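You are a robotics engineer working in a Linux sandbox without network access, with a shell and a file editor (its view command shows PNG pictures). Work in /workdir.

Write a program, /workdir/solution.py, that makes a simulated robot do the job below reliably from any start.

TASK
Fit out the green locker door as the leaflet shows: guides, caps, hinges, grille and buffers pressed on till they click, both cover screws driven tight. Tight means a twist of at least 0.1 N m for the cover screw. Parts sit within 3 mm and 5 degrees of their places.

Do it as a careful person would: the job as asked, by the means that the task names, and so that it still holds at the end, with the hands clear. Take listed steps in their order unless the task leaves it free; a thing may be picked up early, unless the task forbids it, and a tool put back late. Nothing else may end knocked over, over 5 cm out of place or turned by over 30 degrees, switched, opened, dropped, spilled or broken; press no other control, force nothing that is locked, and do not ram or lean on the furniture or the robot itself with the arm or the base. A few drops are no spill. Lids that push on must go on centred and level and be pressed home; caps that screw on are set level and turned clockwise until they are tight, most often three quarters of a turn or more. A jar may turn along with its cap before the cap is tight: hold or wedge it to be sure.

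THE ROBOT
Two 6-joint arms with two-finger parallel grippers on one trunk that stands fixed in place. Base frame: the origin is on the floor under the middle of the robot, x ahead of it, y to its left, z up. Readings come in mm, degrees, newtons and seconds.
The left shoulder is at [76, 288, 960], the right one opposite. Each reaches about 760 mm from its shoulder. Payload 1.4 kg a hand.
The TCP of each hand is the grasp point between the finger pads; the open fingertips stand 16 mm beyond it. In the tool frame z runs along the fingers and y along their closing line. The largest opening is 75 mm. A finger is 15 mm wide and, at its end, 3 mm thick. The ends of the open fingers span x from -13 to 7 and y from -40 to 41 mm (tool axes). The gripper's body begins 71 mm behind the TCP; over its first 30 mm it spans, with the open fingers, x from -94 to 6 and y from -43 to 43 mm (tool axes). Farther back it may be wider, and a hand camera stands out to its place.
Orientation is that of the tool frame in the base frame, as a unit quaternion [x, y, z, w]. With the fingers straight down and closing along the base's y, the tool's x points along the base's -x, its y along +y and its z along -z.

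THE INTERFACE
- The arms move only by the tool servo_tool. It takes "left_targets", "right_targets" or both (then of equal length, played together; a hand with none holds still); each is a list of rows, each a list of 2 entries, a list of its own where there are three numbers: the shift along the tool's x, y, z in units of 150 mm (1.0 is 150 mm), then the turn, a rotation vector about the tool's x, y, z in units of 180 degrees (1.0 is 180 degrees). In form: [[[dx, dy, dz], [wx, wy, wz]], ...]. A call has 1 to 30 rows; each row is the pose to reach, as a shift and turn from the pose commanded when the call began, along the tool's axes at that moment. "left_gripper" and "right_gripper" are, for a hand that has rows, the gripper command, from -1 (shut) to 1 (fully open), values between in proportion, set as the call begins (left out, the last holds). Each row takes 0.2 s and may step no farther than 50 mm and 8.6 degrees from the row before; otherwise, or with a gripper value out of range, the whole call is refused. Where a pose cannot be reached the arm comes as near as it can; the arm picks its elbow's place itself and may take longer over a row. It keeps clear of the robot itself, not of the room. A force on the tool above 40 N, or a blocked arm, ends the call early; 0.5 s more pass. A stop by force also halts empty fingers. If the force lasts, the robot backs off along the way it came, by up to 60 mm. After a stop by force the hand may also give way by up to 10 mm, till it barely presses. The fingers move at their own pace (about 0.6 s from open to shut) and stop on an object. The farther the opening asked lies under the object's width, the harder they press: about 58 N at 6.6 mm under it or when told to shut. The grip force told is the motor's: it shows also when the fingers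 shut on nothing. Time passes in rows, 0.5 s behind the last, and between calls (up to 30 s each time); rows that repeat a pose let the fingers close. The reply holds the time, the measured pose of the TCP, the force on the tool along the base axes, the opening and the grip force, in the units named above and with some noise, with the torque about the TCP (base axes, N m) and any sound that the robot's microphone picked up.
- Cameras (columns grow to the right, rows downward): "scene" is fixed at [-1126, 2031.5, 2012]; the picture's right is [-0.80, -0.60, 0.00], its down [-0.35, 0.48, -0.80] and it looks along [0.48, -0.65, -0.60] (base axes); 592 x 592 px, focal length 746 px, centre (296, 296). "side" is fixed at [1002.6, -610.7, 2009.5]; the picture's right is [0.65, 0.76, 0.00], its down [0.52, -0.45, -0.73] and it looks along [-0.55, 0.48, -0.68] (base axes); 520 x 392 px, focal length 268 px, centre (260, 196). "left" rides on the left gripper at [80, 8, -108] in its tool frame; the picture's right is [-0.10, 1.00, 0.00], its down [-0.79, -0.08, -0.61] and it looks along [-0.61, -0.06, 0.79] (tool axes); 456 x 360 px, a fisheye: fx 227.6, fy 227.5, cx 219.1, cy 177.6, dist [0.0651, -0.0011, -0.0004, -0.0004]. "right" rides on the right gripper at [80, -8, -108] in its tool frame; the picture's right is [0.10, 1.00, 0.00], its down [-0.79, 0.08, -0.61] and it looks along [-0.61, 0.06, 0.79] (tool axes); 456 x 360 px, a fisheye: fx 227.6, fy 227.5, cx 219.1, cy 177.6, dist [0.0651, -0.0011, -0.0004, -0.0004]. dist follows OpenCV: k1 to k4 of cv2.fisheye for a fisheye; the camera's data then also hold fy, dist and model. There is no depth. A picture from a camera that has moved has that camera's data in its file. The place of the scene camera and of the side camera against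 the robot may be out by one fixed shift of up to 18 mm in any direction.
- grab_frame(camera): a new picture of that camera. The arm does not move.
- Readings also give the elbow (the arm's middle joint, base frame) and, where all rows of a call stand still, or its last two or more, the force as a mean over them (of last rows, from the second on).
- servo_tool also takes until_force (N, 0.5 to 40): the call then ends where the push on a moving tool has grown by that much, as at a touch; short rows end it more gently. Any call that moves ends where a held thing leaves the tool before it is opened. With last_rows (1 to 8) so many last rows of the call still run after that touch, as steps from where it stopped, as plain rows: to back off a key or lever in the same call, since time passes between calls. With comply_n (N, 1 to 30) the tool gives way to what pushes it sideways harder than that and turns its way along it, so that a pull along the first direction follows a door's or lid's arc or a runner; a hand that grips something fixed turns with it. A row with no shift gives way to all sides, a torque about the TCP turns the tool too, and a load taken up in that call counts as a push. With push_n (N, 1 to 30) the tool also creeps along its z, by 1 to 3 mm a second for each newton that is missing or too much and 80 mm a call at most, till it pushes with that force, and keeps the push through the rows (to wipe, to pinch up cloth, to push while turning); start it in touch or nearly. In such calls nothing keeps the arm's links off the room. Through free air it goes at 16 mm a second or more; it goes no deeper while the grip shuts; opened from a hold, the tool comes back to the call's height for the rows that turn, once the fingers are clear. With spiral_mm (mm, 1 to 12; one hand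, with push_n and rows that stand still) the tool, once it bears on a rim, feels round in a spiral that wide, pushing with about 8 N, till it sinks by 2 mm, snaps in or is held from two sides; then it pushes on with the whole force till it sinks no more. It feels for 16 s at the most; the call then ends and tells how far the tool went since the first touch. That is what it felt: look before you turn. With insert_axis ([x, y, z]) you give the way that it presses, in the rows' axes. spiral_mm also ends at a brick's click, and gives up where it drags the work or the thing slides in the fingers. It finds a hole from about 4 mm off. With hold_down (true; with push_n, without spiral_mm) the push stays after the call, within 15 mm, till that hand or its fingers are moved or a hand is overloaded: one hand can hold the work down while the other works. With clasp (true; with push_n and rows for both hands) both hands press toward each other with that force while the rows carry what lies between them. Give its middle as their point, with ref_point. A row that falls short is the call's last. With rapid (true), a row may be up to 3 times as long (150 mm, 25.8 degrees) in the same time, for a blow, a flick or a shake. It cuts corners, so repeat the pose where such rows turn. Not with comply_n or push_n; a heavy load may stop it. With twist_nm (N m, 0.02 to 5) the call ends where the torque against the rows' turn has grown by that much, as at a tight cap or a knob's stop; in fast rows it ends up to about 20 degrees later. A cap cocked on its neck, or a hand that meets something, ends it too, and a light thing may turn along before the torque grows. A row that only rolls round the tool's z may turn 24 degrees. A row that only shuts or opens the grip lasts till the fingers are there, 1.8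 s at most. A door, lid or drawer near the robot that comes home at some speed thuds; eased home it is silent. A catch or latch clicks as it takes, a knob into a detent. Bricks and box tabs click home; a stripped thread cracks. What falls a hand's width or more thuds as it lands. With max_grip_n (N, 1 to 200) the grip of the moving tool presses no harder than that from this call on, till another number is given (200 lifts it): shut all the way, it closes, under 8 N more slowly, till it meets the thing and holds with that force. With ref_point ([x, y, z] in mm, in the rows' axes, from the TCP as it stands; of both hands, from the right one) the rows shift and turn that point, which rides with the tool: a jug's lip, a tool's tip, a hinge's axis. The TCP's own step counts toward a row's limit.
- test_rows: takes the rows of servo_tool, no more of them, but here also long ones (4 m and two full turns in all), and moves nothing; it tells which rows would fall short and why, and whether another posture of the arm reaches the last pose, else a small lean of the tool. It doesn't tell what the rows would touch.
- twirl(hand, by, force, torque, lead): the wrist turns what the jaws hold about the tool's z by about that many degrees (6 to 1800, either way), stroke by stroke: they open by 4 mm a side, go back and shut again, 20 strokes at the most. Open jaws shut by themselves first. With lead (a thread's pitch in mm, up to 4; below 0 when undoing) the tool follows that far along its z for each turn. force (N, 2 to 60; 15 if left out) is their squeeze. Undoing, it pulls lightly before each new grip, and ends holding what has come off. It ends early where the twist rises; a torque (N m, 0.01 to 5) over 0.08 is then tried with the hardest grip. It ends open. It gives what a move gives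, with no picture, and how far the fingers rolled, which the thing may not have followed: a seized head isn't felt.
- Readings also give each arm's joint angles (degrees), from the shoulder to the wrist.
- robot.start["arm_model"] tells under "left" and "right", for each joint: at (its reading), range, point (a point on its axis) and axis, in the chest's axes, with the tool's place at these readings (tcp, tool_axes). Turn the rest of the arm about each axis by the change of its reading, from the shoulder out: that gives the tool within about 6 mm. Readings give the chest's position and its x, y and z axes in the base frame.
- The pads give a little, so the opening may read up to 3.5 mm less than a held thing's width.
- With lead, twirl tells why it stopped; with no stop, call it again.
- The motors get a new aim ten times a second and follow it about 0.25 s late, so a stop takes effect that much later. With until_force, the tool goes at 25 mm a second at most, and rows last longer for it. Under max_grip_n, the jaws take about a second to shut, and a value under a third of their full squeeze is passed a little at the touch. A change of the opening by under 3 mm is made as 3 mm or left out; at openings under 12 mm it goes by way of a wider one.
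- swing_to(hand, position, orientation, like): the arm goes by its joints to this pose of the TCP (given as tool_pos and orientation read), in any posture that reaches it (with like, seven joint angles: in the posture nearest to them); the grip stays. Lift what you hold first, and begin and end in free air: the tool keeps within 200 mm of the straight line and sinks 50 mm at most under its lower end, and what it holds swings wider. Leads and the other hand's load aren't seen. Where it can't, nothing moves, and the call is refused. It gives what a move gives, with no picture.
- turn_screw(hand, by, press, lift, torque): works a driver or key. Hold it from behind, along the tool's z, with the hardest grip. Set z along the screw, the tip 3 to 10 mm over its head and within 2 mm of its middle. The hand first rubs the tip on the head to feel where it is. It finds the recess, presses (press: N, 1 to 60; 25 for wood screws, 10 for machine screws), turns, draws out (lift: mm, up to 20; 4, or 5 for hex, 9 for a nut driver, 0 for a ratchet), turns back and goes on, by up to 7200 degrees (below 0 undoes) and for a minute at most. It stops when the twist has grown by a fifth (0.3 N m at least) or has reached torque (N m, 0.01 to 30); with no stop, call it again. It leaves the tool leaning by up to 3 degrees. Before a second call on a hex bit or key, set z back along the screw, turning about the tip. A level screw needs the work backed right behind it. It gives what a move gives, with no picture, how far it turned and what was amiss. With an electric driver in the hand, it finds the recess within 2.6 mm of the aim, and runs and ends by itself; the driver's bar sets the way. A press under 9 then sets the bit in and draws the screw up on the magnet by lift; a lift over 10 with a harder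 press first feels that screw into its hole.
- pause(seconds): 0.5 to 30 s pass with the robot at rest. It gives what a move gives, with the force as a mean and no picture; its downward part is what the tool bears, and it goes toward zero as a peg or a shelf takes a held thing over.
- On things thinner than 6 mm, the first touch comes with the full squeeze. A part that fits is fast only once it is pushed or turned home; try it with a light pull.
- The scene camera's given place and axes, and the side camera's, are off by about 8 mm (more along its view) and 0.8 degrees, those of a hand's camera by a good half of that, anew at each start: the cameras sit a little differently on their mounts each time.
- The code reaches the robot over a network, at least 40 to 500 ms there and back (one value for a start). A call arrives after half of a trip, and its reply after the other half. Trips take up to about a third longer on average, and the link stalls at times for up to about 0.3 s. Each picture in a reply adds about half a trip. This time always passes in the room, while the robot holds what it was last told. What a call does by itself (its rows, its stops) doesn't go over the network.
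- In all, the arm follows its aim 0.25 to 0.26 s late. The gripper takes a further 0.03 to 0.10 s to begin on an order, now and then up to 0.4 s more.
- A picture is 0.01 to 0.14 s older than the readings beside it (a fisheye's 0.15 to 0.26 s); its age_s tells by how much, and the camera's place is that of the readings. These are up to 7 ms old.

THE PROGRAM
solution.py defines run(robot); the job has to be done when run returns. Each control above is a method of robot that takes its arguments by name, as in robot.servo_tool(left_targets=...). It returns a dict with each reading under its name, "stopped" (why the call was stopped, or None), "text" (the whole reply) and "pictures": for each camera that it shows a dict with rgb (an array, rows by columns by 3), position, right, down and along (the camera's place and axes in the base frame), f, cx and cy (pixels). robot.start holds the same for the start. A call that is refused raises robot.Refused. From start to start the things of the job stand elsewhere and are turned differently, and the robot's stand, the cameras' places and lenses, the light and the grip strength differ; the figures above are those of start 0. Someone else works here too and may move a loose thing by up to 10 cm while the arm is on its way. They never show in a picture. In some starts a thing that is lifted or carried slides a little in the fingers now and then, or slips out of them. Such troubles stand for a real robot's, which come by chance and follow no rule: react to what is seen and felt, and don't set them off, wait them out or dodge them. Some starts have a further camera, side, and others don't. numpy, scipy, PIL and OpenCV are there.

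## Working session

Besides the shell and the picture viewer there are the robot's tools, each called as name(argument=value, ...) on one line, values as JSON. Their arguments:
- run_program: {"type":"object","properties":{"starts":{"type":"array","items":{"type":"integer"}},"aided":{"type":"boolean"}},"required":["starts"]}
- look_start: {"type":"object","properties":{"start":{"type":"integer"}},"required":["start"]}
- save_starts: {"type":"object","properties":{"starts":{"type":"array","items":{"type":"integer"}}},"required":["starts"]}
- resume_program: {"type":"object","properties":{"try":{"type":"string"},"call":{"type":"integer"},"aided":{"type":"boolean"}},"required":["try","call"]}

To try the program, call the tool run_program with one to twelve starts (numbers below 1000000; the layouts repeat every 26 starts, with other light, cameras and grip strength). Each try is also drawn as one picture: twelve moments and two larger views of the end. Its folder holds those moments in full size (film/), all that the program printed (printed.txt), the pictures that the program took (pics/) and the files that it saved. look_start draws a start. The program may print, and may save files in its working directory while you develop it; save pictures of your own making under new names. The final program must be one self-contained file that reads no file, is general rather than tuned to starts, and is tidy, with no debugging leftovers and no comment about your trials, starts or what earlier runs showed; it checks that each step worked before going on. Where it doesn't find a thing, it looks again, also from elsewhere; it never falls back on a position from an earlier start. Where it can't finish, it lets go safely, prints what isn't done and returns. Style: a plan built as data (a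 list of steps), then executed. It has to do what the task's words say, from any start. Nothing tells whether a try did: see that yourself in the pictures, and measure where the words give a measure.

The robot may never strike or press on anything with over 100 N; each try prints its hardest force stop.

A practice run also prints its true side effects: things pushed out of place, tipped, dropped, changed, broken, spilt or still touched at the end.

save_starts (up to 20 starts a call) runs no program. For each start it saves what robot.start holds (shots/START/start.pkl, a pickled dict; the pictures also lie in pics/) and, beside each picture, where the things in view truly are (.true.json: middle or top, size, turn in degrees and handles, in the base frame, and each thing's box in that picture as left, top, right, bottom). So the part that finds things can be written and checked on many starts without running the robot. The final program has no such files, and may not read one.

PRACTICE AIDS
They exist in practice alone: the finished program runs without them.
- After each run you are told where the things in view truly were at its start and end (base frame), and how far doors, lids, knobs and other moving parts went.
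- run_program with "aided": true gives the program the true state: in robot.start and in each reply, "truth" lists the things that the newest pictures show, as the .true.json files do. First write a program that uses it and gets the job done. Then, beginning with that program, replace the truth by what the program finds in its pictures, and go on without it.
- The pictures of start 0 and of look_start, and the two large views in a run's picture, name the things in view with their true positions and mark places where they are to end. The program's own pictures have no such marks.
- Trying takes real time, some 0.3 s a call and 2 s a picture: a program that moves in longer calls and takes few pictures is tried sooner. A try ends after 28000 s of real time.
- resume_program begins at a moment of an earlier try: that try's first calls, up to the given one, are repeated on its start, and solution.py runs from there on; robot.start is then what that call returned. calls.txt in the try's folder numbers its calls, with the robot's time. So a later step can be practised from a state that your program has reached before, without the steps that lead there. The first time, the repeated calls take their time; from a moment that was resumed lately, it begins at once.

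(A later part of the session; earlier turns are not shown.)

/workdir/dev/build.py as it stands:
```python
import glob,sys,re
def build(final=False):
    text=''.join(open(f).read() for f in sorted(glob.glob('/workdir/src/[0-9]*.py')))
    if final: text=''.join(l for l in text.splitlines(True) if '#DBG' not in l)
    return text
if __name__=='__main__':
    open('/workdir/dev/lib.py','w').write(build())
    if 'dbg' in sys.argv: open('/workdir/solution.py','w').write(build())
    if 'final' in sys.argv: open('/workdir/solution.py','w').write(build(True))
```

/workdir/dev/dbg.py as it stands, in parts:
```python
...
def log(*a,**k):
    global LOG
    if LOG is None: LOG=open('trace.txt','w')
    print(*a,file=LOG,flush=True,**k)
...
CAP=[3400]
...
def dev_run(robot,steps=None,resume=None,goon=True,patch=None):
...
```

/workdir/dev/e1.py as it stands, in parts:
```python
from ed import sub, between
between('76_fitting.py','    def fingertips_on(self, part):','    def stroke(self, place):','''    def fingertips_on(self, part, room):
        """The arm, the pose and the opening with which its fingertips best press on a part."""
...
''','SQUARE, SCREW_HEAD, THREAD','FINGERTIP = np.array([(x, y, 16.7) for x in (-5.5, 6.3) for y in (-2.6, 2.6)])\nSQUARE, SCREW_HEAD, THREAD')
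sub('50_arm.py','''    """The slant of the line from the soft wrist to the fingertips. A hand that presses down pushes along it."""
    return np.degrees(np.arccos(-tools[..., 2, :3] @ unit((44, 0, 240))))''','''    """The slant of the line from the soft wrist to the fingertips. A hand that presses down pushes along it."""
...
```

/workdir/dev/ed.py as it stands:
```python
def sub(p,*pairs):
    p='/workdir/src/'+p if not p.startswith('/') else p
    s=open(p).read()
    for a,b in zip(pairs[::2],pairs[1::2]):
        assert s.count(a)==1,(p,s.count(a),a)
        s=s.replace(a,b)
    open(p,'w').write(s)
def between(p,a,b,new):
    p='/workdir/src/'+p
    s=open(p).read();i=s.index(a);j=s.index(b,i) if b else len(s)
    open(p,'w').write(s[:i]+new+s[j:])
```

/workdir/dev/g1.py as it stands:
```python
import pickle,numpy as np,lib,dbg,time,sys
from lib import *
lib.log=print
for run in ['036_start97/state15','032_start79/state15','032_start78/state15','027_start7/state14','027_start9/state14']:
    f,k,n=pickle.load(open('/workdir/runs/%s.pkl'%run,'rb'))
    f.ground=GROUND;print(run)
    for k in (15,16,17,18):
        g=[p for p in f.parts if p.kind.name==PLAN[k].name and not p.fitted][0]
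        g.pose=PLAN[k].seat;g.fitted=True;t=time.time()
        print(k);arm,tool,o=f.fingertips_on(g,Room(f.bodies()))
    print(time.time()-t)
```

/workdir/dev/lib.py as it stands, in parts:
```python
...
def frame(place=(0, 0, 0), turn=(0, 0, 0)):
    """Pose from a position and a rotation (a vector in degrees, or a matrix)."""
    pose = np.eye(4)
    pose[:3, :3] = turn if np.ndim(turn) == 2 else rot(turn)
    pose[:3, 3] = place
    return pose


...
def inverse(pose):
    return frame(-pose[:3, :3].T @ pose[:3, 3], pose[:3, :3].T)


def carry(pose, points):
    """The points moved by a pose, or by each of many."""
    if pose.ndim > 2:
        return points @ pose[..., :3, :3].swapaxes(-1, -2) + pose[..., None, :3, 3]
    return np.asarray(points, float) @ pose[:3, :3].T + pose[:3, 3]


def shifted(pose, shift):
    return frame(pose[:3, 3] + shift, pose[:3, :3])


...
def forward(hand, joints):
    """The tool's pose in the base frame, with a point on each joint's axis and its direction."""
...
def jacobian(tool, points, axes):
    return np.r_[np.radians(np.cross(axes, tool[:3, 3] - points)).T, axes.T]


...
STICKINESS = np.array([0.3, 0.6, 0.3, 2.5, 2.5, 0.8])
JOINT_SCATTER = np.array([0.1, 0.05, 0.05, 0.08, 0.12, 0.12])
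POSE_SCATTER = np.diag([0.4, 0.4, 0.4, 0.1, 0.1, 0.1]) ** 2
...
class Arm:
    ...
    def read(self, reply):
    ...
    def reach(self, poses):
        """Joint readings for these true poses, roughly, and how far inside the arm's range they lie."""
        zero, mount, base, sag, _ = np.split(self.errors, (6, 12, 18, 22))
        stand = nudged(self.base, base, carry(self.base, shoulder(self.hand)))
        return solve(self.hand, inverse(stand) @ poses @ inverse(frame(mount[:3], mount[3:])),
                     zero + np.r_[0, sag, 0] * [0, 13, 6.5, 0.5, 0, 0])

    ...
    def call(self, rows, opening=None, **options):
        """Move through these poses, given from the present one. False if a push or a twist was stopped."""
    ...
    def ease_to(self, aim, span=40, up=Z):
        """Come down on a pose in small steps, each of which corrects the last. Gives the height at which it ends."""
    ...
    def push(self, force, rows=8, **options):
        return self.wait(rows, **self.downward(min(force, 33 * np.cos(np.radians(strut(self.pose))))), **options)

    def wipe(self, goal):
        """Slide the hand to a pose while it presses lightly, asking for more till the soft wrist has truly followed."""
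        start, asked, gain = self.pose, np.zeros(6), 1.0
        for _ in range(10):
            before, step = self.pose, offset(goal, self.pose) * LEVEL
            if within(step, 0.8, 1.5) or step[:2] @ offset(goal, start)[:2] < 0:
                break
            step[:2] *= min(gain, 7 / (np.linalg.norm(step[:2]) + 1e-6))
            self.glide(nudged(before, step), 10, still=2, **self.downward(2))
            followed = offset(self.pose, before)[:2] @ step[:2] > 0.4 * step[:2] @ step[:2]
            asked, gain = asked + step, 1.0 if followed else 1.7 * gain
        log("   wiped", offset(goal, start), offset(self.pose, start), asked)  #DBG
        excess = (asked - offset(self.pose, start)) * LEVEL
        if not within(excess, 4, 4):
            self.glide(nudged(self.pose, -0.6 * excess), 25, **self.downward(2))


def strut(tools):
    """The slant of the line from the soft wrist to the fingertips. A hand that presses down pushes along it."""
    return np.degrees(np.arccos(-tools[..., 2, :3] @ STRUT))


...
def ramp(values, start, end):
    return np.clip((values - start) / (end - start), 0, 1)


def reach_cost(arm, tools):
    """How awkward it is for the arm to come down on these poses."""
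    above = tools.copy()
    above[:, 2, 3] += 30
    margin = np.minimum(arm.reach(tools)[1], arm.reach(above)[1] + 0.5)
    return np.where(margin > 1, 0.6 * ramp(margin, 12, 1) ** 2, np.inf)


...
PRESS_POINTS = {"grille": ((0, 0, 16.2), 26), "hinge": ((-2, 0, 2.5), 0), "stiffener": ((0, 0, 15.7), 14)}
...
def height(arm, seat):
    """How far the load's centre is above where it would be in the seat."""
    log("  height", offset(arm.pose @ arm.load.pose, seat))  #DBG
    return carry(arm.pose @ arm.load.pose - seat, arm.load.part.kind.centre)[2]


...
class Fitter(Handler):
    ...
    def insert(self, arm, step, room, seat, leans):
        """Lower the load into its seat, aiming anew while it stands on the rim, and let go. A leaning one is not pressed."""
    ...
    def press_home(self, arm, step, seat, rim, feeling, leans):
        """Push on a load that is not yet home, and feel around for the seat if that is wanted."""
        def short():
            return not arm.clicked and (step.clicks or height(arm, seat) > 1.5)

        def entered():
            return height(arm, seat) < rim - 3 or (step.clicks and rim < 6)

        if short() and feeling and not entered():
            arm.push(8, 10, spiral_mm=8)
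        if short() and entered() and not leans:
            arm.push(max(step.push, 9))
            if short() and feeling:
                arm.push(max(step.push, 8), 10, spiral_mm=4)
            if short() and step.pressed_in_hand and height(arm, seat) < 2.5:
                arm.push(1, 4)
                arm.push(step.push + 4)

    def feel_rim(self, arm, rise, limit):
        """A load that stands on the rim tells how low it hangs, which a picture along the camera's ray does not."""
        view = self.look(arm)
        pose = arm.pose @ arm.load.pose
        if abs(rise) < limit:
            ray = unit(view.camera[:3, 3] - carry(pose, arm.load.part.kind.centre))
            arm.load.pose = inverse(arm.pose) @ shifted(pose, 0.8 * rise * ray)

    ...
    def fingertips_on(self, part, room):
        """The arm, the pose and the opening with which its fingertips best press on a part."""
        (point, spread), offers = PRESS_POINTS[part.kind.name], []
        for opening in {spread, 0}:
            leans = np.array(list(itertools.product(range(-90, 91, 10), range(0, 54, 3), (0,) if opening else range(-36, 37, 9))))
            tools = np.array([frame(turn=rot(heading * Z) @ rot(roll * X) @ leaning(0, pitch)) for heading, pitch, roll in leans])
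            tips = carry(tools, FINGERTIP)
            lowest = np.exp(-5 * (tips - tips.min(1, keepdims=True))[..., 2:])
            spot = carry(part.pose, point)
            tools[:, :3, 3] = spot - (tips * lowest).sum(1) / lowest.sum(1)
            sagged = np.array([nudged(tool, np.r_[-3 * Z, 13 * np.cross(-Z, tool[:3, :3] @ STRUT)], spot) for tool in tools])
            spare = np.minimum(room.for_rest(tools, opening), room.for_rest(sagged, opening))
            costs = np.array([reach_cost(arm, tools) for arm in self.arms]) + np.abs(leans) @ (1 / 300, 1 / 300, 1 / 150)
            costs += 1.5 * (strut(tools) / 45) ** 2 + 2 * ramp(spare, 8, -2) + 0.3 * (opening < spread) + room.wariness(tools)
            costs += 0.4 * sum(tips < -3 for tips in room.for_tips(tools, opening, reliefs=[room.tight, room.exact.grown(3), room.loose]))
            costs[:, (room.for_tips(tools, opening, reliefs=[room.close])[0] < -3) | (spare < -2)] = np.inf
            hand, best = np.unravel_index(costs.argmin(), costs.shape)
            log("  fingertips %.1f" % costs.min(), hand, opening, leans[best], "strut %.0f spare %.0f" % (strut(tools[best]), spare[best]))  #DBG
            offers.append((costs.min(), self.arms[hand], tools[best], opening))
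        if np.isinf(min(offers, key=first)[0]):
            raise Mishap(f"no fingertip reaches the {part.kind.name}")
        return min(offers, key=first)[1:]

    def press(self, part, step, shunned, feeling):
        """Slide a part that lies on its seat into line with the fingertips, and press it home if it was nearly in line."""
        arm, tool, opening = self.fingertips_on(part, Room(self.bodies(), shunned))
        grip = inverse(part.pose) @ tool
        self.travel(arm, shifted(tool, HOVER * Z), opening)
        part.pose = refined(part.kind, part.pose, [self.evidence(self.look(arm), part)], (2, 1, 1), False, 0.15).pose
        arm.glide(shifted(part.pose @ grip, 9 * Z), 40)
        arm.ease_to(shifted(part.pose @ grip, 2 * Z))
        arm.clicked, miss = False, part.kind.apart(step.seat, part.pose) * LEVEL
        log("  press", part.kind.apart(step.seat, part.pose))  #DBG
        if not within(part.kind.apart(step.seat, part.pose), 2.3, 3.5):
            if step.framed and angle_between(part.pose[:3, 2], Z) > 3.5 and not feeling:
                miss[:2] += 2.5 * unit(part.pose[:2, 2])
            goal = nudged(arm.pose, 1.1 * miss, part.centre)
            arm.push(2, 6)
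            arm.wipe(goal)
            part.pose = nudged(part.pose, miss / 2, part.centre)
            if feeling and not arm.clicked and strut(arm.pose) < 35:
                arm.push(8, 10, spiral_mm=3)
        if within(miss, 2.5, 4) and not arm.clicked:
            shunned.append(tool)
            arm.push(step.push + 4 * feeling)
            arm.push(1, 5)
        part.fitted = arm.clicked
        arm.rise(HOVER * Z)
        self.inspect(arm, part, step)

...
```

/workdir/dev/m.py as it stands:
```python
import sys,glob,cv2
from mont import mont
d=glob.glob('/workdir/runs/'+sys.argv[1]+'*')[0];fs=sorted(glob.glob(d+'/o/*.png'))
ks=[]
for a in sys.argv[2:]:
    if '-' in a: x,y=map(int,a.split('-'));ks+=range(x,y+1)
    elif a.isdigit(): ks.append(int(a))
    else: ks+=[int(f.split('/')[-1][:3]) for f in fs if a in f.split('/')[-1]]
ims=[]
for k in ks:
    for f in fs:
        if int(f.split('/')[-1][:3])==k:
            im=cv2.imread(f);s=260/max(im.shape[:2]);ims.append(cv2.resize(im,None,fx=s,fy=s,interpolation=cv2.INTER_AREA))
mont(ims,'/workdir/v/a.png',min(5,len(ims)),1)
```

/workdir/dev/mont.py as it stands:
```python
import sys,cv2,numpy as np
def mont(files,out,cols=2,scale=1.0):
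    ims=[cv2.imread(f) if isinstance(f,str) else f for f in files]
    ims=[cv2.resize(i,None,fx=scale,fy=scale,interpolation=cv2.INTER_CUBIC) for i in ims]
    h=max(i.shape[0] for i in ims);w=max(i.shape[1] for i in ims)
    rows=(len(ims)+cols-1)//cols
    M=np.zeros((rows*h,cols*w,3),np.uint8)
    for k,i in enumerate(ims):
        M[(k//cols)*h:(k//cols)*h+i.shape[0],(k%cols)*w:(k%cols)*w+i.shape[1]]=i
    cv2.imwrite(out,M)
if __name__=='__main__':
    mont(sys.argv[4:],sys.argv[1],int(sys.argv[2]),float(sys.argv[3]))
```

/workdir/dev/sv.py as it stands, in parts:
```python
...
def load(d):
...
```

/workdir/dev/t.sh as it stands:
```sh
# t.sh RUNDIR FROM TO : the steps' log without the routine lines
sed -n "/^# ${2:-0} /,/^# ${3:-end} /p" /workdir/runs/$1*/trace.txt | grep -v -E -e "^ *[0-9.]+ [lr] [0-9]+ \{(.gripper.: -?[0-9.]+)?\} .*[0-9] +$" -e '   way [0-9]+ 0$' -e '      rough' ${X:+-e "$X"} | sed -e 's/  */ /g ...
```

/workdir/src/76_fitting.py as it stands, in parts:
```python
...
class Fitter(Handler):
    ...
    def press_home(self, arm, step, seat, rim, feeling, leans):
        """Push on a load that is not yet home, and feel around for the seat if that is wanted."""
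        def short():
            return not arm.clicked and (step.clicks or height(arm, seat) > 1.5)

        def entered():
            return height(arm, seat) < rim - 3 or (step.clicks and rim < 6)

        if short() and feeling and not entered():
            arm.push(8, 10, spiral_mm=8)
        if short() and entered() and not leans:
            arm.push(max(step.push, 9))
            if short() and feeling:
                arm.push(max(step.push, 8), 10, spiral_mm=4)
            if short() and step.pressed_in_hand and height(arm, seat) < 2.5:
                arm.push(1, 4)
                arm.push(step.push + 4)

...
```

```bash
cd /workdir/dev; cat > e2.py <<'E'
from ed import sub, between
sub('50_arm.py','''    def wipe(self, goal):''','''    def bear(self, force, point):
        """Press straight down at a point of the tool's frame, and let up again.

        Each joint's spring is wound up by its own share of the load, so that the soft wrist neither gives way nor slides."""
        tool, points, axes = forward(self.hand, self.joints)
        wound = -force * jacobian(tool @ frame(point), points, axes)[2] / STIFFNESS
        with contextlib.suppress(Mishap):
            self.call([inverse(tool) @ forward(self.hand, self.joints + share * wound)[0] for share in BEARING])

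    def wipe(self, goal):''','''JOINT_SCATTER = np''','''STIFFNESS = np.array([76, 76, 76, 3, 3, 3.0])
BEARING = (0.15, 0.3, 0.45, 0.6, 0.72, 0.84, 0.93, 1, 1, 1, 1, 0.75, 0.5, 0.25, 0, 0, 0)
JOINT_SCATTER = np''')
between('76_fitting.py','''        if short() and entered() and not leans:''','''    def feel_rim''','''        if short() and entered() and not leans:
            centre = carry(arm.load.pose, arm.load.part.kind.centre)
            if step.clicks:
                arm.bear(step.push, centre)
            else:
                arm.push(9)
            if short() and feeling and height(arm, seat) > 0:
                arm.push(8, 10, spiral_mm=4)
            if short() and step.clicks and height(arm, seat) < 2.5:
                arm.bear(step.push + 5, centre)

''')
sub('76_fitting.py','''            costs = np.array([reach_cost(arm, tools) for arm in self.arms]) + np.abs(leans) @ (1 / 300, 1 / 300, 1 / 150)
            costs += 1.5 * (strut(tools) / 45) ** 2 + 2 * ramp(spare, 8, -2)''','''            costs = 2 * np.array([reach_cost(arm, tools) for arm in self.arms]) + np.abs(leans) @ (1 / 300, 1 / 300, 1 / 150)
            costs += 0.6 * (strut(tools) / 45) ** 2 + ramp(spare, 8, -2)''','13 * np.cross','10 * np.cross',
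'''            arm.push(step.push + 4 * feeling)
            arm.push(1, 5)
''','''            arm.bear(step.push + 2 + 5 * feeling, carry(inverse(grip), PRESS_POINTS[step.name][0]))
''','''arm.ease_to(shifted(part.pose @ grip, 2 * Z))''','''arm.ease_to(shifted(part.pose @ grip, Z))''',
'''log("  fingertips %.1f" % costs.min(), hand,''','''log("  fingertips %.1f" % costs.min(), "%.0f" % self.arms[hand].reach(tools[best])[1], hand,''')
s=open('/workdir/src/80_plan.py').read()
s=s.replace('push=20','push=18').replace('push=22','push=20').replace('push=25','push=22')
open('/workdir/src/80_plan.py','w').write(s)
E
python e2.py; python build.py; python g1.py 2>&1 | head -42; cd ..; cat > solution.py <<'E'
import sys; sys.path.insert(0,'/workdir/dev')
import lib,dbg
def patch(f): f.ground=lib.GROUND
def run(robot):
    dbg.CAP[0]=4200
    dbg.dev_run(robot,resume='/workdir/runs/032_start97/state15.pkl',patch=patch)
E
```

```text
036_start97/state15
15
  fingertips 0.9 10 1 0 [-10  33  18] strut 29 spare 13
  fingertips 0.8 8 1 26 [50 42  0] strut 32 spare 11
16
  fingertips 0.9 12 0 0 [-70  36  27] strut 37 spare 15
17
  fingertips 0.7 24 1 0 [-90   0  27] strut 29 spare 14
18
  fingertips 0.5 13 1 0 [ 0 30  0] strut 20 spare 20
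  fingertips 0.2 13 1 14 [ 0 30  0] strut 20 spare 20
0.31606245040893555
032_start79/state15
15
  fingertips 0.7 13 0 0 [ 0 36 -9] strut 27 spare 10
  fingertips 0.5 10 0 26 [-20  36   0] strut 26 spare 10
16
  fingertips 0.7 22 0 0 [-90   0  27] strut 29 spare 21
17
  fingertips 0.7 13 1 0 [-90   0  27] strut 29 spare 14
18
  fingertips 0.5 13 0 0 [-10  27   0] strut 17 spare 21
  fingertips 0.2 13 0 14 [-10  27   0] strut 17 spare 21
0.3048219680786133
032_start78/state15
15
  fingertips 0.5 12 1 0 [ 0 30  0] strut 20 spare 20
  fingertips 0.2 12 1 26 [ 0 30  0] strut 20 spare 20
16
  fingertips 0.8 12 1 0 [ 80  21 -27] strut 29 spare 19
17
  fingertips 0.7 27 1 0 [-90   0  27] strut 29 spare 14
18
  fingertips 0.4 18 1 0 [ 0 21  0] strut 11 spare 23
  fingertips 0.1 18 1 14 [ 0 21  0] strut 11 spare 23
0.30124473571777344
027_start7/state14
15
  fingertips 0.7 13 0 0 [ 0 36 -9] strut 27 spare 10
  fingertips 0.5 10 0 26 [-20  36   0] strut 26 spare 10
16
  fingertips 0.7 22 0 0 [-90   0  27] strut 29 spare 21
```

```bash
cd /workdir/dev; python - <<'E'
from ed import sub
sub('76_fitting.py','if short() and feeling and height(arm, seat) > 0:','if short() and feeling:')
E
python build.py
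```

```text
(no output)
```

resume_program(try="032_start97", call=1184)

```text
start 97: the program ran to its end; ended at 3801 s after 573 calls; force stops 0; side effects: none; picture: runs/039_start97/film.png
truly, at the start (base frame, mm): lock case middle [450.0, 149.0, 757.0], turned 177.0 degrees; latch follower middle [369.0, 230.0, 754.0], turned 154.0 degrees; profile barrel middle [597.0, 184.0, 765.0], turned -74.0 degrees; dead bolt middle [652.0, 215.0, 764.0], turned 102.0 degrees; flat latch rod middle [590.0, 275.0, 766.0], turned 0.0 degrees; flat latch rod middle [590.0, 325.0, 766.0], turned 0.0 degrees; green lock cover middle [439.0, -473.0, 768.0], turned 94.0 degrees; door stiffener middle [423.0, -70.0, 760.0], turned -90.0 degrees; rod guide middle [367.0, 78.0, 748.0], turned 136.0 degrees; push cap middle [605.0, -281.0, 761.0], turned 80.0 degrees; clip-on hinge middle [392.0, -303.0, 765.0], turned 7.0 degrees; cover screw middle [445.0, -258.0, 756.0], turned 58.0 degrees; rod guide middle [442.0, 301.0, 760.0], turned 130.0 degrees; push cap middle [643.0, -308.0, 761.0], turned -146.0 degrees; clip-on hinge middle [532.0, -386.0, 765.0], turned 33.0 degrees; cover screw middle [379.0, -273.0, 744.0], turned -177.0 degrees
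truly, at the end (base frame, mm): flat latch rod middle [546.0, -155.0, 771.0], turned -90.0 degrees; flat latch rod middle [516.0, 15.0, 771.0], turned 90.0 degrees; green lock cover middle [531.0, -71.0, 772.0], turned 91.0 degrees; door stiffener middle [607.0, -71.0, 763.0], turned 90.0 degrees; rod guide middle [545.0, -206.0, 768.0], turned -90.0 degrees; push cap middle [608.0, 71.0, 767.0], turned -58.0 degrees; door buffer middle [493.0, -174.0, 766.0], turned -141.0 degrees; clip-on hinge middle [665.0, -179.0, 768.0], turned -90.0 degrees; cover screw middle [531.0, -3.0, 783.0], turned 159.0 degrees; rod guide middle [516.0, 64.0, 768.0], turned 90.0 degrees; push cap middle [607.0, -213.0, 767.0], turned -77.0 degrees; door buffer middle [494.0, 32.0, 766.0], turned -60.0 degrees; clip-on hinge middle [678.0, 40.0, 768.0], turned -90.0 degrees; cover screw middle [531.0, -139.0, 783.0], turned 21.0 degrees; vent grille middle [662.0, -71.0, 763.0], turned 90.0 degrees; amber screwdriver middle [568.0, -472.0, 772.0], turned 0.0 degrees
failed: ["16 can't multiply sequence by non-int of type 'numpy.bool'"]
```

```bash
cd /workdir; grep -A14 FAILED runs/039_start97/trace.txt | head -20;  X='look|height|^    [a-z ]* \[|eased|fingertips' W=130 sh dev/t.sh 039_start97 15 end | grep -v -E '^ +File|^Trace' | head -150
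```

```text
# FAILED Traceback (most recent call last):
  File "/workdir/dev/dbg.py", line 60, in dev_run
    try: f.persist(getattr(f,st.action),st)
         ~~~~~~~~~^^^^^^^^^^^^^^^^^^^^^^^^^
  File "/workdir/dev/lib.py", line 2288, in persist
    return action(*arguments)
  File "/workdir/dev/lib.py", line 2350, in fit
    self.work(step, *min(offers, key=lambda offer: offer[1].best_pick(offer[0].pose)[0]))
    ~~~~~~~~~^^^^^^^^^^^^^^^^^^^^^^^^^^^^^^^^^^^^^^^^^^^^^^^^^^^^^^^^^^^^^^^^^^^^^^^^^^^^
  File "/workdir/dev/lib.py", line 2363, in work
    part = self.search(step.name, part)
  File "/workdir/dev/lib.py", line 2116, in search
    found = [stayed] * (stayed.plainness > plain - 0.15)
            ~~~~~~~~~^~~~~~~~~~~~~~~~~~~~~~~~~~~~~~~~~~~
TypeError: can't multiply sequence by non-int of type 'numpy.bool'

# 15 fit grille call 1184 real 0 cpu 1
 fetch 2.6 [-51.9 -226.7 7.4] r p0 pad2 pitch0 sl0
 recheck True 353/1.33/2.24 [-0.2 0.1 0.1 0. 0. -0.1] 187/1.19/1.58 p1
 deliver 6 [76. 0. 10.]
 inhand False 324/1.03/1.77 [0.5 -1.1 0.8 0.1 -2.4 0.3] 368/0.99/2.08 [-0.5 0.3 2.5 0.1 -1.9 0.2] p2
 inspect False False 221/1.00/1.52 [0.9 -0.4 0.5 0.4 -1. 0.1] 261/0.97/1.90 [-0.8 1.2 3.4 0.4 -0.6 0.2] p3
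 inspect True False 462/0.91/1.72 [0.4 -0.1 1.2 -0. -0.5 -0.1] 454/0.91/1.68 [0.4 -0. 1.1 -0.2 -0.4 -0.2] p4
 press [-1.3 -0.8 -1.2 0.1 0.3 -0.1]
2691.1 r 17 {} [74.6 -3.7 39.4] F [8.7 2.7 -1.8] g26.6 heard: snap
 inspect True True 253/0.91/2.20 [-0.1 -0. 0.1 -0.1 -0.3 0.2] 265/0.88/2.30 [-1. -1.3 1. -0.2 -0.3 0.2] p5
# 16 fit hinge call 1229 real 70 cpu 11
 fetch 3.8 [-56.1 -310.7 12. ] r p0 pad0 pitch35 sl0
 recheck True 49/0.18/1.06 [-1.3 0.3 -0.1 -0. -0. -0.4] -3/-0.43/0.49 0/-0.48/0.58 35/-0.12/0.86 p6
 deliver None [-140.9 250.1 -0. ]
 inhand False 52/0.15/1.07 [0.2 2.6 2. 6.1 -0.7 0.5] 55/0.18/1.07 [1.2 -0.4 1.5 -1.8 -1.4 -2.5] p7
 fetch 2.4 [-142.6 240.9 11.5] l p0 pad3 pitch44 sl0
 recheck True 218/1.49/1.63 [0.3 -0.3 0.1 0. 0. 0.2] 81/1.05/0.56 109/1.34/0.81 165/1.35/0.99 p8
 deliver 6 [75.7 108. 6.4]
 inhand False 84/0.14/1.05 [0.9 -0.1 -0. 0.1 -2.6 0.4] 92/0.13/1.13 [1.2 0.1 0.2 -0.6 -5.7 -0.5] p9
 MISHAP the hinge sits badly in the fingers
 deliver None None
 any place 2.3
 inhand False 228/1.61/1.55 [-0.5 0.7 0.3 1. 0.9 0.3] 191/1.41/1.21 [-1.3 2. -0.6 -3. -2.3 1.4] p10
 fetch 2.4 [36.2 251.5 11.5] l p0 pad3 pitch44 sl0
 recheck True 226/1.60/1.46 [0.4 -0.3 0.2 -0. -0. -1.2] 109/1.16/0.70 124/1.44/0.98 176/1.38/1.10 p11
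 deliver 6 [75.7 108. 6.4]
 inhand False 80/0.07/1.09 [-0.2 -0.4 -0.6 -0.2 -2. 1. ] 87/0.07/1.25 [-1.6 -0.3 -0.3 0.1 -1.6 1.4] p12
 MISHAP the hinge sits badly in the fingers
 deliver None None
 any place 2.2
 inhand False 190/1.51/1.15 [-0.8 1.1 0.3 1.7 1.2 0.2] 159/1.29/0.88 [-0.9 1.6 -1. -3.5 -2.3 0.9] p13
 fetch 2.4 [36.9 251.4 11.5] l p0 pad3 pitch44 sl0
 recheck True 218/1.59/1.41 [1.1 -0.8 0.3 -0. 0. -0.7] 128/1.20/1.02 115/1.43/0.77 169/1.37/1.03 p14
 deliver 6 [75.7 108. 6.4]
 inhand False 72/0.12/0.94 [-0. -0.2 -0.4 0.1 -1.9 0.6] 75/0.11/1.02 [-1.2 -0.1 -0.1 0.1 -2. 0.7] p15
 MISHAP the hinge sits badly in the fingers
 deliver None None
 any place 2.3
 inhand False 155/1.19/0.94 [-0.9 0.1 0.3 -0.3 1.2 -0.1] 125/1.00/0.70 [-1.9 0.7 -1.6 -0.3 -1.1 0. ] p16
 fetch 2.4 [37. 251.8 11.5] l p0 pad3 pitch44 sl0
 recheck True 215/1.54/1.42 [-0. -0.7 0. -0. -0. -0.1] 96/1.12/0.70 108/1.42/0.75 163/1.34/0.93 p17
 deliver 6 [75.7 108. 6.4]
 inhand False 88/0.09/1.23 [0.7 0. -0.3 0.1 -2. -0. ] 92/0.08/1.27 [1. 0.1 -0.2 -0.3 -3.5 -0.4] p18
 MISHAP the hinge sits badly in the fingers
 deliver None None
 any place 2.3
 inhand False 213/1.59/1.36 [-0.6 1. 0.5 1.8 1.3 0.1] 174/1.38/0.98 [-1.3 1.4 -0.6 -2.8 -2.2 2.7] p19
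 fetch 2.4 [37.5 250.2 11.5] l p0 pad3 pitch44 sl0
 recheck True 216/1.59/1.41 [1.4 -0.1 0.2 0. 0. 0.2] 105/1.16/0.76 115/1.41/0.87 167/1.37/1.03 p20
 deliver 6 [75.7 108. 6.4]
 inhand False 92/0.14/1.21 [-0.1 -0. -0.5 0.3 -1.6 0.2] 98/0.13/1.19 [0.2 0.1 -0.3 -0.1 -4.7 -0.1] p21
2978.5 l 10 {5.0} [87.2 111.2 39.4] F [7. -3.7 6.2] g56.9 
2980.2 l 4 {1.0} [87.7 110.8 40.7] F [-12. 5.2 4.6] g56.9 
 inhand False 104/0.68/0.86 [-0.6 -0.2 0.8 0.1 1.4 0.2] 111/0.68/0.98 [-1.8 -0.1 0.9 -0.6 3.1 -0.4] p22
2991.6 l 10 {5.0} [84.4 113.3 35.6] F [-5. 3.3 7.7] g56.9 
2993.2 l 4 {1.0} [84.6 113.2 37.5] F [-6.6 4.3 4.8] g56.9 
 inspect False False -58/-1.33/0.44 [0.2 0.8 -0.1 -0.1 1.7 0. ] -46/-1.07/0.49 [-3.3 1.7 6.9 -8.1 -0.9 -6.5] p23
 inspect False False -39/-1.13/0.72 [-0.1 1.1 -0.5 -0.4 2.4 -0.5] -39/-0.98/0.53 [1.9 3.4 2.4 1. -4.4 4.5] p24
 inspect False False -93/-1.18/0.47 [-0.6 1.1 0.1 -0. 1.7 -0.2] -87/-0.97/0.41 [0.2 2.9 5.4 -6.1 -4. -1.7] p25
# FAILED Traceback (most recent call last):
 try: f.persist(getattr(f,st.action),st)
 ~~~~~~~~~^^^^^^^^^^^^^^^^^^^^^^^^^
 return action(*arguments)
 self.work(step, *min(offers, key=lambda offer: offer[1].best_pick(offer[0].pose)[0]))
 ~~~~~~~~~^^^^^^^^^^^^^^^^^^^^^^^^^^^^^^^^^^^^^^^^^^^^^^^^^^^^^^^^^^^^^^^^^^^^^^^^^^^^
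 part = self.search(step.name, part)
 found = [stayed] * (stayed.plainness > plain - 0.15)
 ~~~~~~~~~^~~~~~~~~~~~~~~~~~~~~~~~~~~~~~~~~~~
TypeError: cant multiply sequence by non-int of type numpy.bool

# 17 fit hinge call 1434 real 487 cpu 174
 fetch 0.9 [-193.8 -226.4 11.5] r p0 pad2 pitch34 sl0
 recheck True 135/0.93/0.76 [0.6 -3.4 -0.2 -0. -0. 0.6] 54/0.62/0.47 63/0.68/0.61 63/0.58/0.24 p26
 deliver 0 [75.7 -108. 2.8]
 inhand False 136/0.82/0.80 [-0.9 0.8 -0.4 1.1 -1.6 -0.8] 146/0.71/1.01 [-2.7 0.7 -0. 0.9 -4.7 -1.1] p27
3188.2 r 10 {5.0} [87.1 -107.9 32.7] F [11.3 2.6 1.9] g56.9 
3192.4 r 17 {} [87.7 -107.8 31.4] F [5.1 0.7 -0.3] g56.9 heard: snap
3194.1 r 4 {1.0} [87.5 -107.8 29.9] F [-6.8 -1.4 3.5] g56.9 
 inspect True True 180/1.40/1.11 [-0.1 0.2 0.3 -0.2 -1.4 -0.1] 183/1.40/1.14 [-0.2 0.2 0.5 0. -2.2 0.2] p28
# 18 fit stiffener call 1462 real 542 cpu 176
 fetch 1.2 [-162. -0.8 4.2] r p0 pad2 pitch-15 sl0
 recheck True 603/1.75/1.63 [-0.2 -0.3 -0. -0. 0. -0. ] 434/1.51/1.01 p29
 deliver 2 [22. 0. 5.6]
 inhand False 479/1.61/1.10 [0.1 -0. -0.1 -0.8 -0.5 -0.3] 480/1.61/1.13 [0.2 1.2 -0.6 -0.6 -0.5 -0.3] p30
3252.8 r 10 {5.0} [19.5 -2.9 27. ] F [-13.1 -2.9 7.5] g25.8 
3254.4 r 4 {1.0} [19.1 -1.7 27.6] F [10.4 2.1 2.1] g25.8 
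 inspect True False 516/1.66/1.34 [-0.3 -0.8 0.1 0.3 0.2 0. ] 513/1.65/1.29 [-0.8 2.9 2.3 -0.8 1.1 -0.2] p31
# 19 fit push cap call 1497 real 608 cpu 178
 fetch 3.8 [20.5 -210.7 9.4] r p0 pad2 pitch-14 sl0
 recheck True 37/1.23/2.11 [-0.5 -0.1 0.1 -0. -0. 0. ] 24/1.11/1.33 p32
 deliver None [-159.7 87.5 0. ]
 inhand False 32/1.38/1.85 [-1.2 0.4 0.4 -0.7 -1.2 -0.1] 30/1.35/1.61 [-0.4 0.1 2.5 -1. -1.6 -1. ] p33
 fetch 2.2 [-159. 88.1 8.8] l p0 pad5 pitch29 sl0
 recheck True 38/1.16/1.83 [3. -0. 0.2 -0. 0. 0. ] 30/0.99/1.31 p34
 deliver 0 [22. 141.8 4.8]
 inhand False 23/1.03/1.43 [-0.3 0.1 0.2 -0.2 0.3 -0.1] 22/0.93/1.15 [-2.7 2.4 2. -0.7 2.1 -0.1] p35
3366.7 l 10 {5.0} [15.8 148.1 24.7] F [1.4 -0.7 8.2] g14.8 heard: snap
3368.4 l 4 {1.0} [16.5 147.8 25.6] F [-15. 4.8 2.6] g14.8 
 inspect True True 48/1.04/2.14 [0.5 -0.4 0.7 0.8 0.6 0. ] 47/1.01/2.23 [-0.8 1. 2.1 1.3 0.3 0. ] p36
# 20 fit push cap call 1556 real 719 cpu 190
 fetch 1.6 [58.5 -237.9 9.6] r p0 pad3 pitch24 sl0
 recheck True 48/1.31/1.99 [0.2 0.2 0.1 0. 0. -0. ] 38/1.23/1.65 p37
 deliver 0 [22. -141.8 4.8]
 inhand False 27/1.00/1.59 [0.2 0.7 0.4 0.5 -0.5 0.4] 28/0.99/1.57 [-0.1 -0.6 1. -0.8 -1. 1.5] p38
3423.5 r 10 {5.0} [20.1 -148.6 24.9] F [8.3 0.6 9.6] g14.5 heard: snap
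3425.2 r 4 {1.0} [20.1 -148.7 24.9] F [-3.4 -0.4 3.2] g14.7 
 inspect True True 23/0.67/1.28 [0.4 0.5 0.3 -0.2 0.2 0. ] 22/0.66/1.39 [0.6 1.3 0.2 2.4 -1.9 0. ] p39
# 21 fit buffer call 1588 real 765 cpu 192
 fetch 6.2 [133.6 -150.5 6.8] r p2 pad4 pitch45 sl0
 recheck True 31/0.81/1.72 [0.1 0.2 0. 0. -0. -0.6] 26/0.78/1.67 p40
 deliver None [-143.7 -333.2 7.1]
 inhand False 29/0.66/1.82 [-0.1 0.6 -0. 1.8 0.2 -0.6] 29/0.74/1.73 [3. -0.1 -0.8 1.9 -8.1 -2.3] p41
 fetch 3.0 [-144.2 -344.5 6.7] r p0 pad3 pitch-35 sl0
 recheck True 39/1.22/1.99 [-2. -0.6 0. 0. 0. -0.2] 34/1.19/1.47 p42
3495.7 r 4 {1.5} [-146.1 -351.6 18. ] F [-7.4 5.7 5.3] g30.4 
 deliver None [-143.7 239.5 0. ]
 inhand False 8/-0.05/1.15 [0.6 -0. 0.1 -0.2 -2.5 -0. ] 9/-0.08/1.20 [1.2 -0.6 0.2 1. -5.3 -0.2] p43
 fetch 0.5 [-144. 239.8 11.1] l p1 pad1 pitch14 sl0
 recheck True 37/0.83/1.81 [0.8 -0.4 -0. -0. -0. -0. ] 30/0.52/1.52 p44
 deliver 0 [-92. 103. 2.8]
 inhand False 8/0.43/0.51 [0.2 0. -0.1 0.1 0. -0.4] 9/0.48/0.79 [2.5 -0.2 -2.4 0.3 1.6 -0.4] p45
3567.1 l 10 {5.0} [-93.9 102.9 23.9] F [-8.6 5. 6.6] g12.8 
3571.4 l 17 {} [-94.4 102.5 22.5] F [-1.6 1.2 7.5] g12.8 heard: snap
3573.1 l 4 {1.0} [-94.3 102.5 22.9] F [-9.7 5.9 3. ] g12.8 
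 inspect True True 19/0.55/0.91 [-0.6 -0. -0.1 -0.1 -0.6 0. ] 20/0.57/0.96 [-1.4 -0. 1.2 -1.6 -5.3 0. ] p46
# 22 fit buffer call 1660 real 904 cpu 203
 fetch inf [111.5 -192.3 6.7] 
 rough [(0.9), (1.2), (1.2)]
 recheck True 46/0.94/1.60 [0.3 0.7 0. -0. -0. 0.2] 27/0.46/1.20 p47
3605.8 r 4 {1.5} [115.2 -193.8 14.7] F [-3.2 0.2 7. ] g19.6 
 deliver None None
 any place 3.3
 inhand False 8/0.29/0.69 [4. 1.5 0.6 0.5 -2.9 0.4] 10/0.64/0.80 [3.9 1.2 0.5 -0.1 2.6 -1.1] p48
 fetch 2.9 [-159. -48.5 6.7] l p0 pad3 pitch-34 sl0
 recheck False 6/-0.83/0.83 [-1.1 1. 0. 0. 0. 1. ] 7/-0.61/0.71 p49
 MISHAP the buffer does not lie as it did
found buffer [-162. -40. 7.] 135/1.09/1.66 True
 fetch 3.0 [-161.5 -39.8 6.9] l p0 pad4 pitch55 sl0
 recheck True 39/0.82/1.60 [-0.2 -1. -0. 0. -0. -1. ] p50
 deliver None [-159.7 87.5 0. ]
 inhand False 11/0.64/0.95 [0.2 0.3 -1.1 -0.9 1.4 0.2] 15/0.73/1.26 [0.4 -0.1 -8.6 -2.4 2.1 1.6] p51
 fetch 0.5 [-158.8 87.7 11.1] r p1 pad1 pitch10 sl0
 recheck True 38/1.00/1.72 [1.8 0.4 0. -0. -0. -0. ] p52
 deliver 0 [-92. -103. 2.8]
 inhand False 19/0.70/1.20 [-0.2 -0.1 -0.1 -0.1 1.9 -0.2] 19/0.72/1.27 [1. 0.1 -1.8 -0.4 3.3 -0.3] p53
3784.7 r 10 {5.0} [-94.3 -102.8 25.2] F [1. -0.1 9.5] g12.8 
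3788.9 r 17 {} [-94.7 -102.8 23.9] F [-5.9 -2.6 7.7] g12.8 heard: snap
3790.6 r 4 {1.0} [-94.9 -102.9 23.8] F [-4.3 -0.8 4.9] g12.8 
 inspect True True 27/0.67/1.54 [0. 0.2 0. 0. -0. 0. ] 27/0.67/1.45 [-0. 0.2 -0. -0.2 0.6 0. ] p54
```

```bash
cd /workdir; cat src/60_bench.py; cd dev; python m.py 039_start97 9,12,21,22,23,24,25,27,43,45,48,49
```

```text
# ---------------------------------------------------------------- what the cameras see

CLEAR_OF_HAND = ((0, 0), (456, 280))


@dataclass(eq=False)
class Part:
    kind: Kind
    pose: np.ndarray
    score: float = 0.0
    merit: float = 0.0
    sharpness: float = 0.0
    level: bool = False
    sure: bool = True
    seen_close: bool = False
    fitted: bool = False
    seat: np.ndarray | None = None
    host: "Part | None" = None

    @property
    def body(self):
        return self.kind.model, self.pose

    @property
    def centre(self):
        return carry(self.pose, self.kind.centre)

    @property
    def plainness(self):
        """Its merit, less where that rests on few pixels."""
        return self.merit * np.sqrt(np.clip(self.score / 35, 0, 1))


class View:
    """A picture from a hand, with the pose and the opening of that hand."""

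    def __init__(self, arm, picture):
        self.arm, self.lens, self.pose, self.gap = arm, arm.lens, arm.pose, arm.gap
        self.joints, self.slack = arm.joints, arm.slack
        self.images = {1: picture["rgb"].astype(np.float32)}

    def image(self, scale):
        if scale not in self.images:
            self.images[scale] = cv2.resize(self.images[1], None, fx=1 / scale, fy=1 / scale, interpolation=cv2.INTER_AREA)
        return self.images[scale]

    @property
    def camera(self):
        return self.pose @ self.arm.mount

    def blind(self):
        """Where the hand, or the edge of the lens, hides the room."""
        hidden = self.draw([], None, 1, 1).label[RIM:-RIM, RIM:-RIM] > 0
        hidden[CLEAR_OF_HAND[1][1] - 20:] = True
        hidden |= self.lens.table(1, 1)[2, RIM:-RIM, RIM:-RIM] < np.cos(np.radians(60))
        return cv2.dilate(hidden.astype(np.uint8), np.ones((7, 7))) > 0

    def sees(self, points):
        u, v = np.clip(self.project(points), 0, self.lens.size - 1).astype(int).T
        return ~self.blind[v, u] & (np.minimum(np.minimum(u, v), self.lens.size[0] - 1 - u) > 0)

    def project(self, points):
        return self.lens.project(carry(inverse(self.camera), points))

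    def plan(self, values, grid):
        """Values of the pixels, summed into the cells of a grid in the room."""
        pixels = self.project(grid).astype(np.float32)
        (a, b), (c, d) = np.moveaxis(np.gradient(pixels, axis=(0, 1)), -1, 1)
        return (cv2.remap(values, pixels, None, cv2.INTER_LINEAR).T * np.abs(a * d - b * c).T).T

    def draw(self, bodies, window, scale=1, fine=2):
        """A drawing of these bodies, and after them the hand."""
        eye = inverse(self.camera)
        bodies = bodies + gripper_bodies(self.arm.hand, self.pose, self.gap)
        return Drawing(self.lens, [(model, eye @ pose) for model, pose in bodies], window, scale, fine)

    def window(self, model, pose, margin=8):
        pixels = self.project(carry(pose, model.outline))
        return pixels.min(0) - margin, pixels.max(0) + margin


def fit_mount(arm, views):
    """Find how the camera sits on its hand, from the fingers in its pictures."""
    given, step = nudged(arm.mount, np.array([0, 0, 0, 0, 0.5, 0])), np.zeros(6)
    for scale in (8, 4, 4, 2, 2, 1, 1):
        arm.mount = nudged(given, step)
        found = [(view.draw([], CLEAR_OF_HAND, scale).marks(view.image(scale), [1, 2]), frame((0, view.gap / 2, 0)))
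                 for view in views]
        step, _ = least_squares(lambda x: np.concatenate(
            [marks.errors(arm.lens, inverse(nudged(given, x)) @ pose) for marks, pose in found]) / (1 + len(views)),
            [5, 4, 5, 0.3, 0.3, 0.3], step)
    arm.mount = nudged(given, step)


def fit_view(view, landmarks, others, prior, scales):
    """Move the view's pose till the landmarks lie where the picture shows them. Gives the information and the share that agree."""
    guess, step = view.pose, np.zeros(6)
    for scale in scales:
        marks = view.draw(landmarks + others, CLEAR_OF_HAND, scale).marks(view.image(scale), range(len(landmarks)))

        def errors(x):
            return marks.errors(view.lens, inverse(nudged(guess, x) @ view.arm.mount) @ landmarks[0][1]) / 3

        step, information = least_squares(errors, prior, step, knee=0.8)
        view.pose = nudged(guess, step)
    return information, np.sum(np.abs(errors(step)) < 0.6) / (len(marks.spreads) + 10)


def fit_body(model, guess, views, others, prior, scales):
    """The pose near the guess at which the views show a body; others(view) lists what else is there.

    The body's size is left a little free, so that it does not decide how far away the body is."""
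    middle, step = carry(guess, model.middle), np.zeros(7)
    prior = block_diag(prior if np.ndim(prior) == 2 else np.diag(np.square(prior)), 1.5 ** 2)
    for scale in scales:
        pose, found = nudged(guess, step[:6], middle), []
        for view in views:
            drawing = view.draw([(model, pose)] + others(view), view.window(model, pose, 4 + 2 * scale), scale)
            found.append((view.lens, inverse(view.camera), drawing.marks(view.image(scale), [0])))

        def errors(x):
            moved = nudged(guess, x[:6], middle) @ frame(-model.middle * x[6] / 100, np.eye(3) * (1 + x[6] / 100))
            return np.concatenate([marks.errors(lens, eye @ moved) / 2 for lens, eye, marks in found])

        step, _ = least_squares(errors, prior, step, knee=1.2, rounds=3)
    log("      size %.1f" % step[6]) if len(views) == 1 and 0 else 0  #DBG
    return nudged(guess, step[:6], middle)


def level_grid(low, high, cell, height):
    grid = np.moveaxis(np.mgrid[low[0]:high[0]:cell, low[1]:high[1]:cell], 0, -1)
    return np.dstack([grid, np.broadcast_to(height, grid.shape[:2])])


def best_rectangle(plan, grid, low, high, headings):
    """The most that a rectangle can cover of a plan, and its pose there."""
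    cell, best = grid[1, 0, 0] - grid[0, 0, 0], []
    around = np.moveaxis(np.mgrid[-40:41, -40:41], 0, -1) * cell
    for heading in headings:
        spots = around @ rot(heading * Z)[:2, :2]
        inside = ((spots > low) & (spots < high)).all(-1).astype(np.float32)
        scores = cv2.filter2D(plan, -1, inside, borderType=cv2.BORDER_CONSTANT)
        best.append((scores.max(), frame(grid[np.unravel_index(scores.argmax(), scores.shape)], heading * Z)))
    return max(best, key=first)


def find_kit(views):
    """The pose of the kit, in the frame of the views, at which the door best covers the green in their pictures."""
    masks, found = [], []
    for view in views:
        red, green, blue = np.moveaxis(cv2.blur(view.image(1) + 8, (3, 3)), -1, 0)
        masks.append(np.clip((green / np.maximum(red, blue) - 1.06) * 20, -1, 1) * ~view.blind)
    for height in range(670, 870, 10):
        grid = level_grid((150, -600), (950, 600), 6, height)
        plan = sum(view.plan(mask, grid) for view, mask in zip(views, masks))
        found.append(best_rectangle(plan, grid, DOOR.low[:2], DOOR.high[:2], range(-32, 33, 4)))
    score, pose = max(found, key=first)
    return shifted(pose, -DOOR.middle) if score > 8000 else NoneTraceback (most recent call last):
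  File "/workdir/dev/m.py", line 14, in <module>
    mont(ims,'/workdir/v/a.png',min(5,len(ims)),1)
    ~~~~^^^^^^^^^^^^^^^^^^^^^^^^^^^^^^^^^^^^^^^^^^
  File "/workdir/dev/mont.py", line 5, in mont
    h=max(i.shape[0] for i in ims);w=max(i.shape[1] for i in ims)
ValueError: max() iterable argument is empty
```

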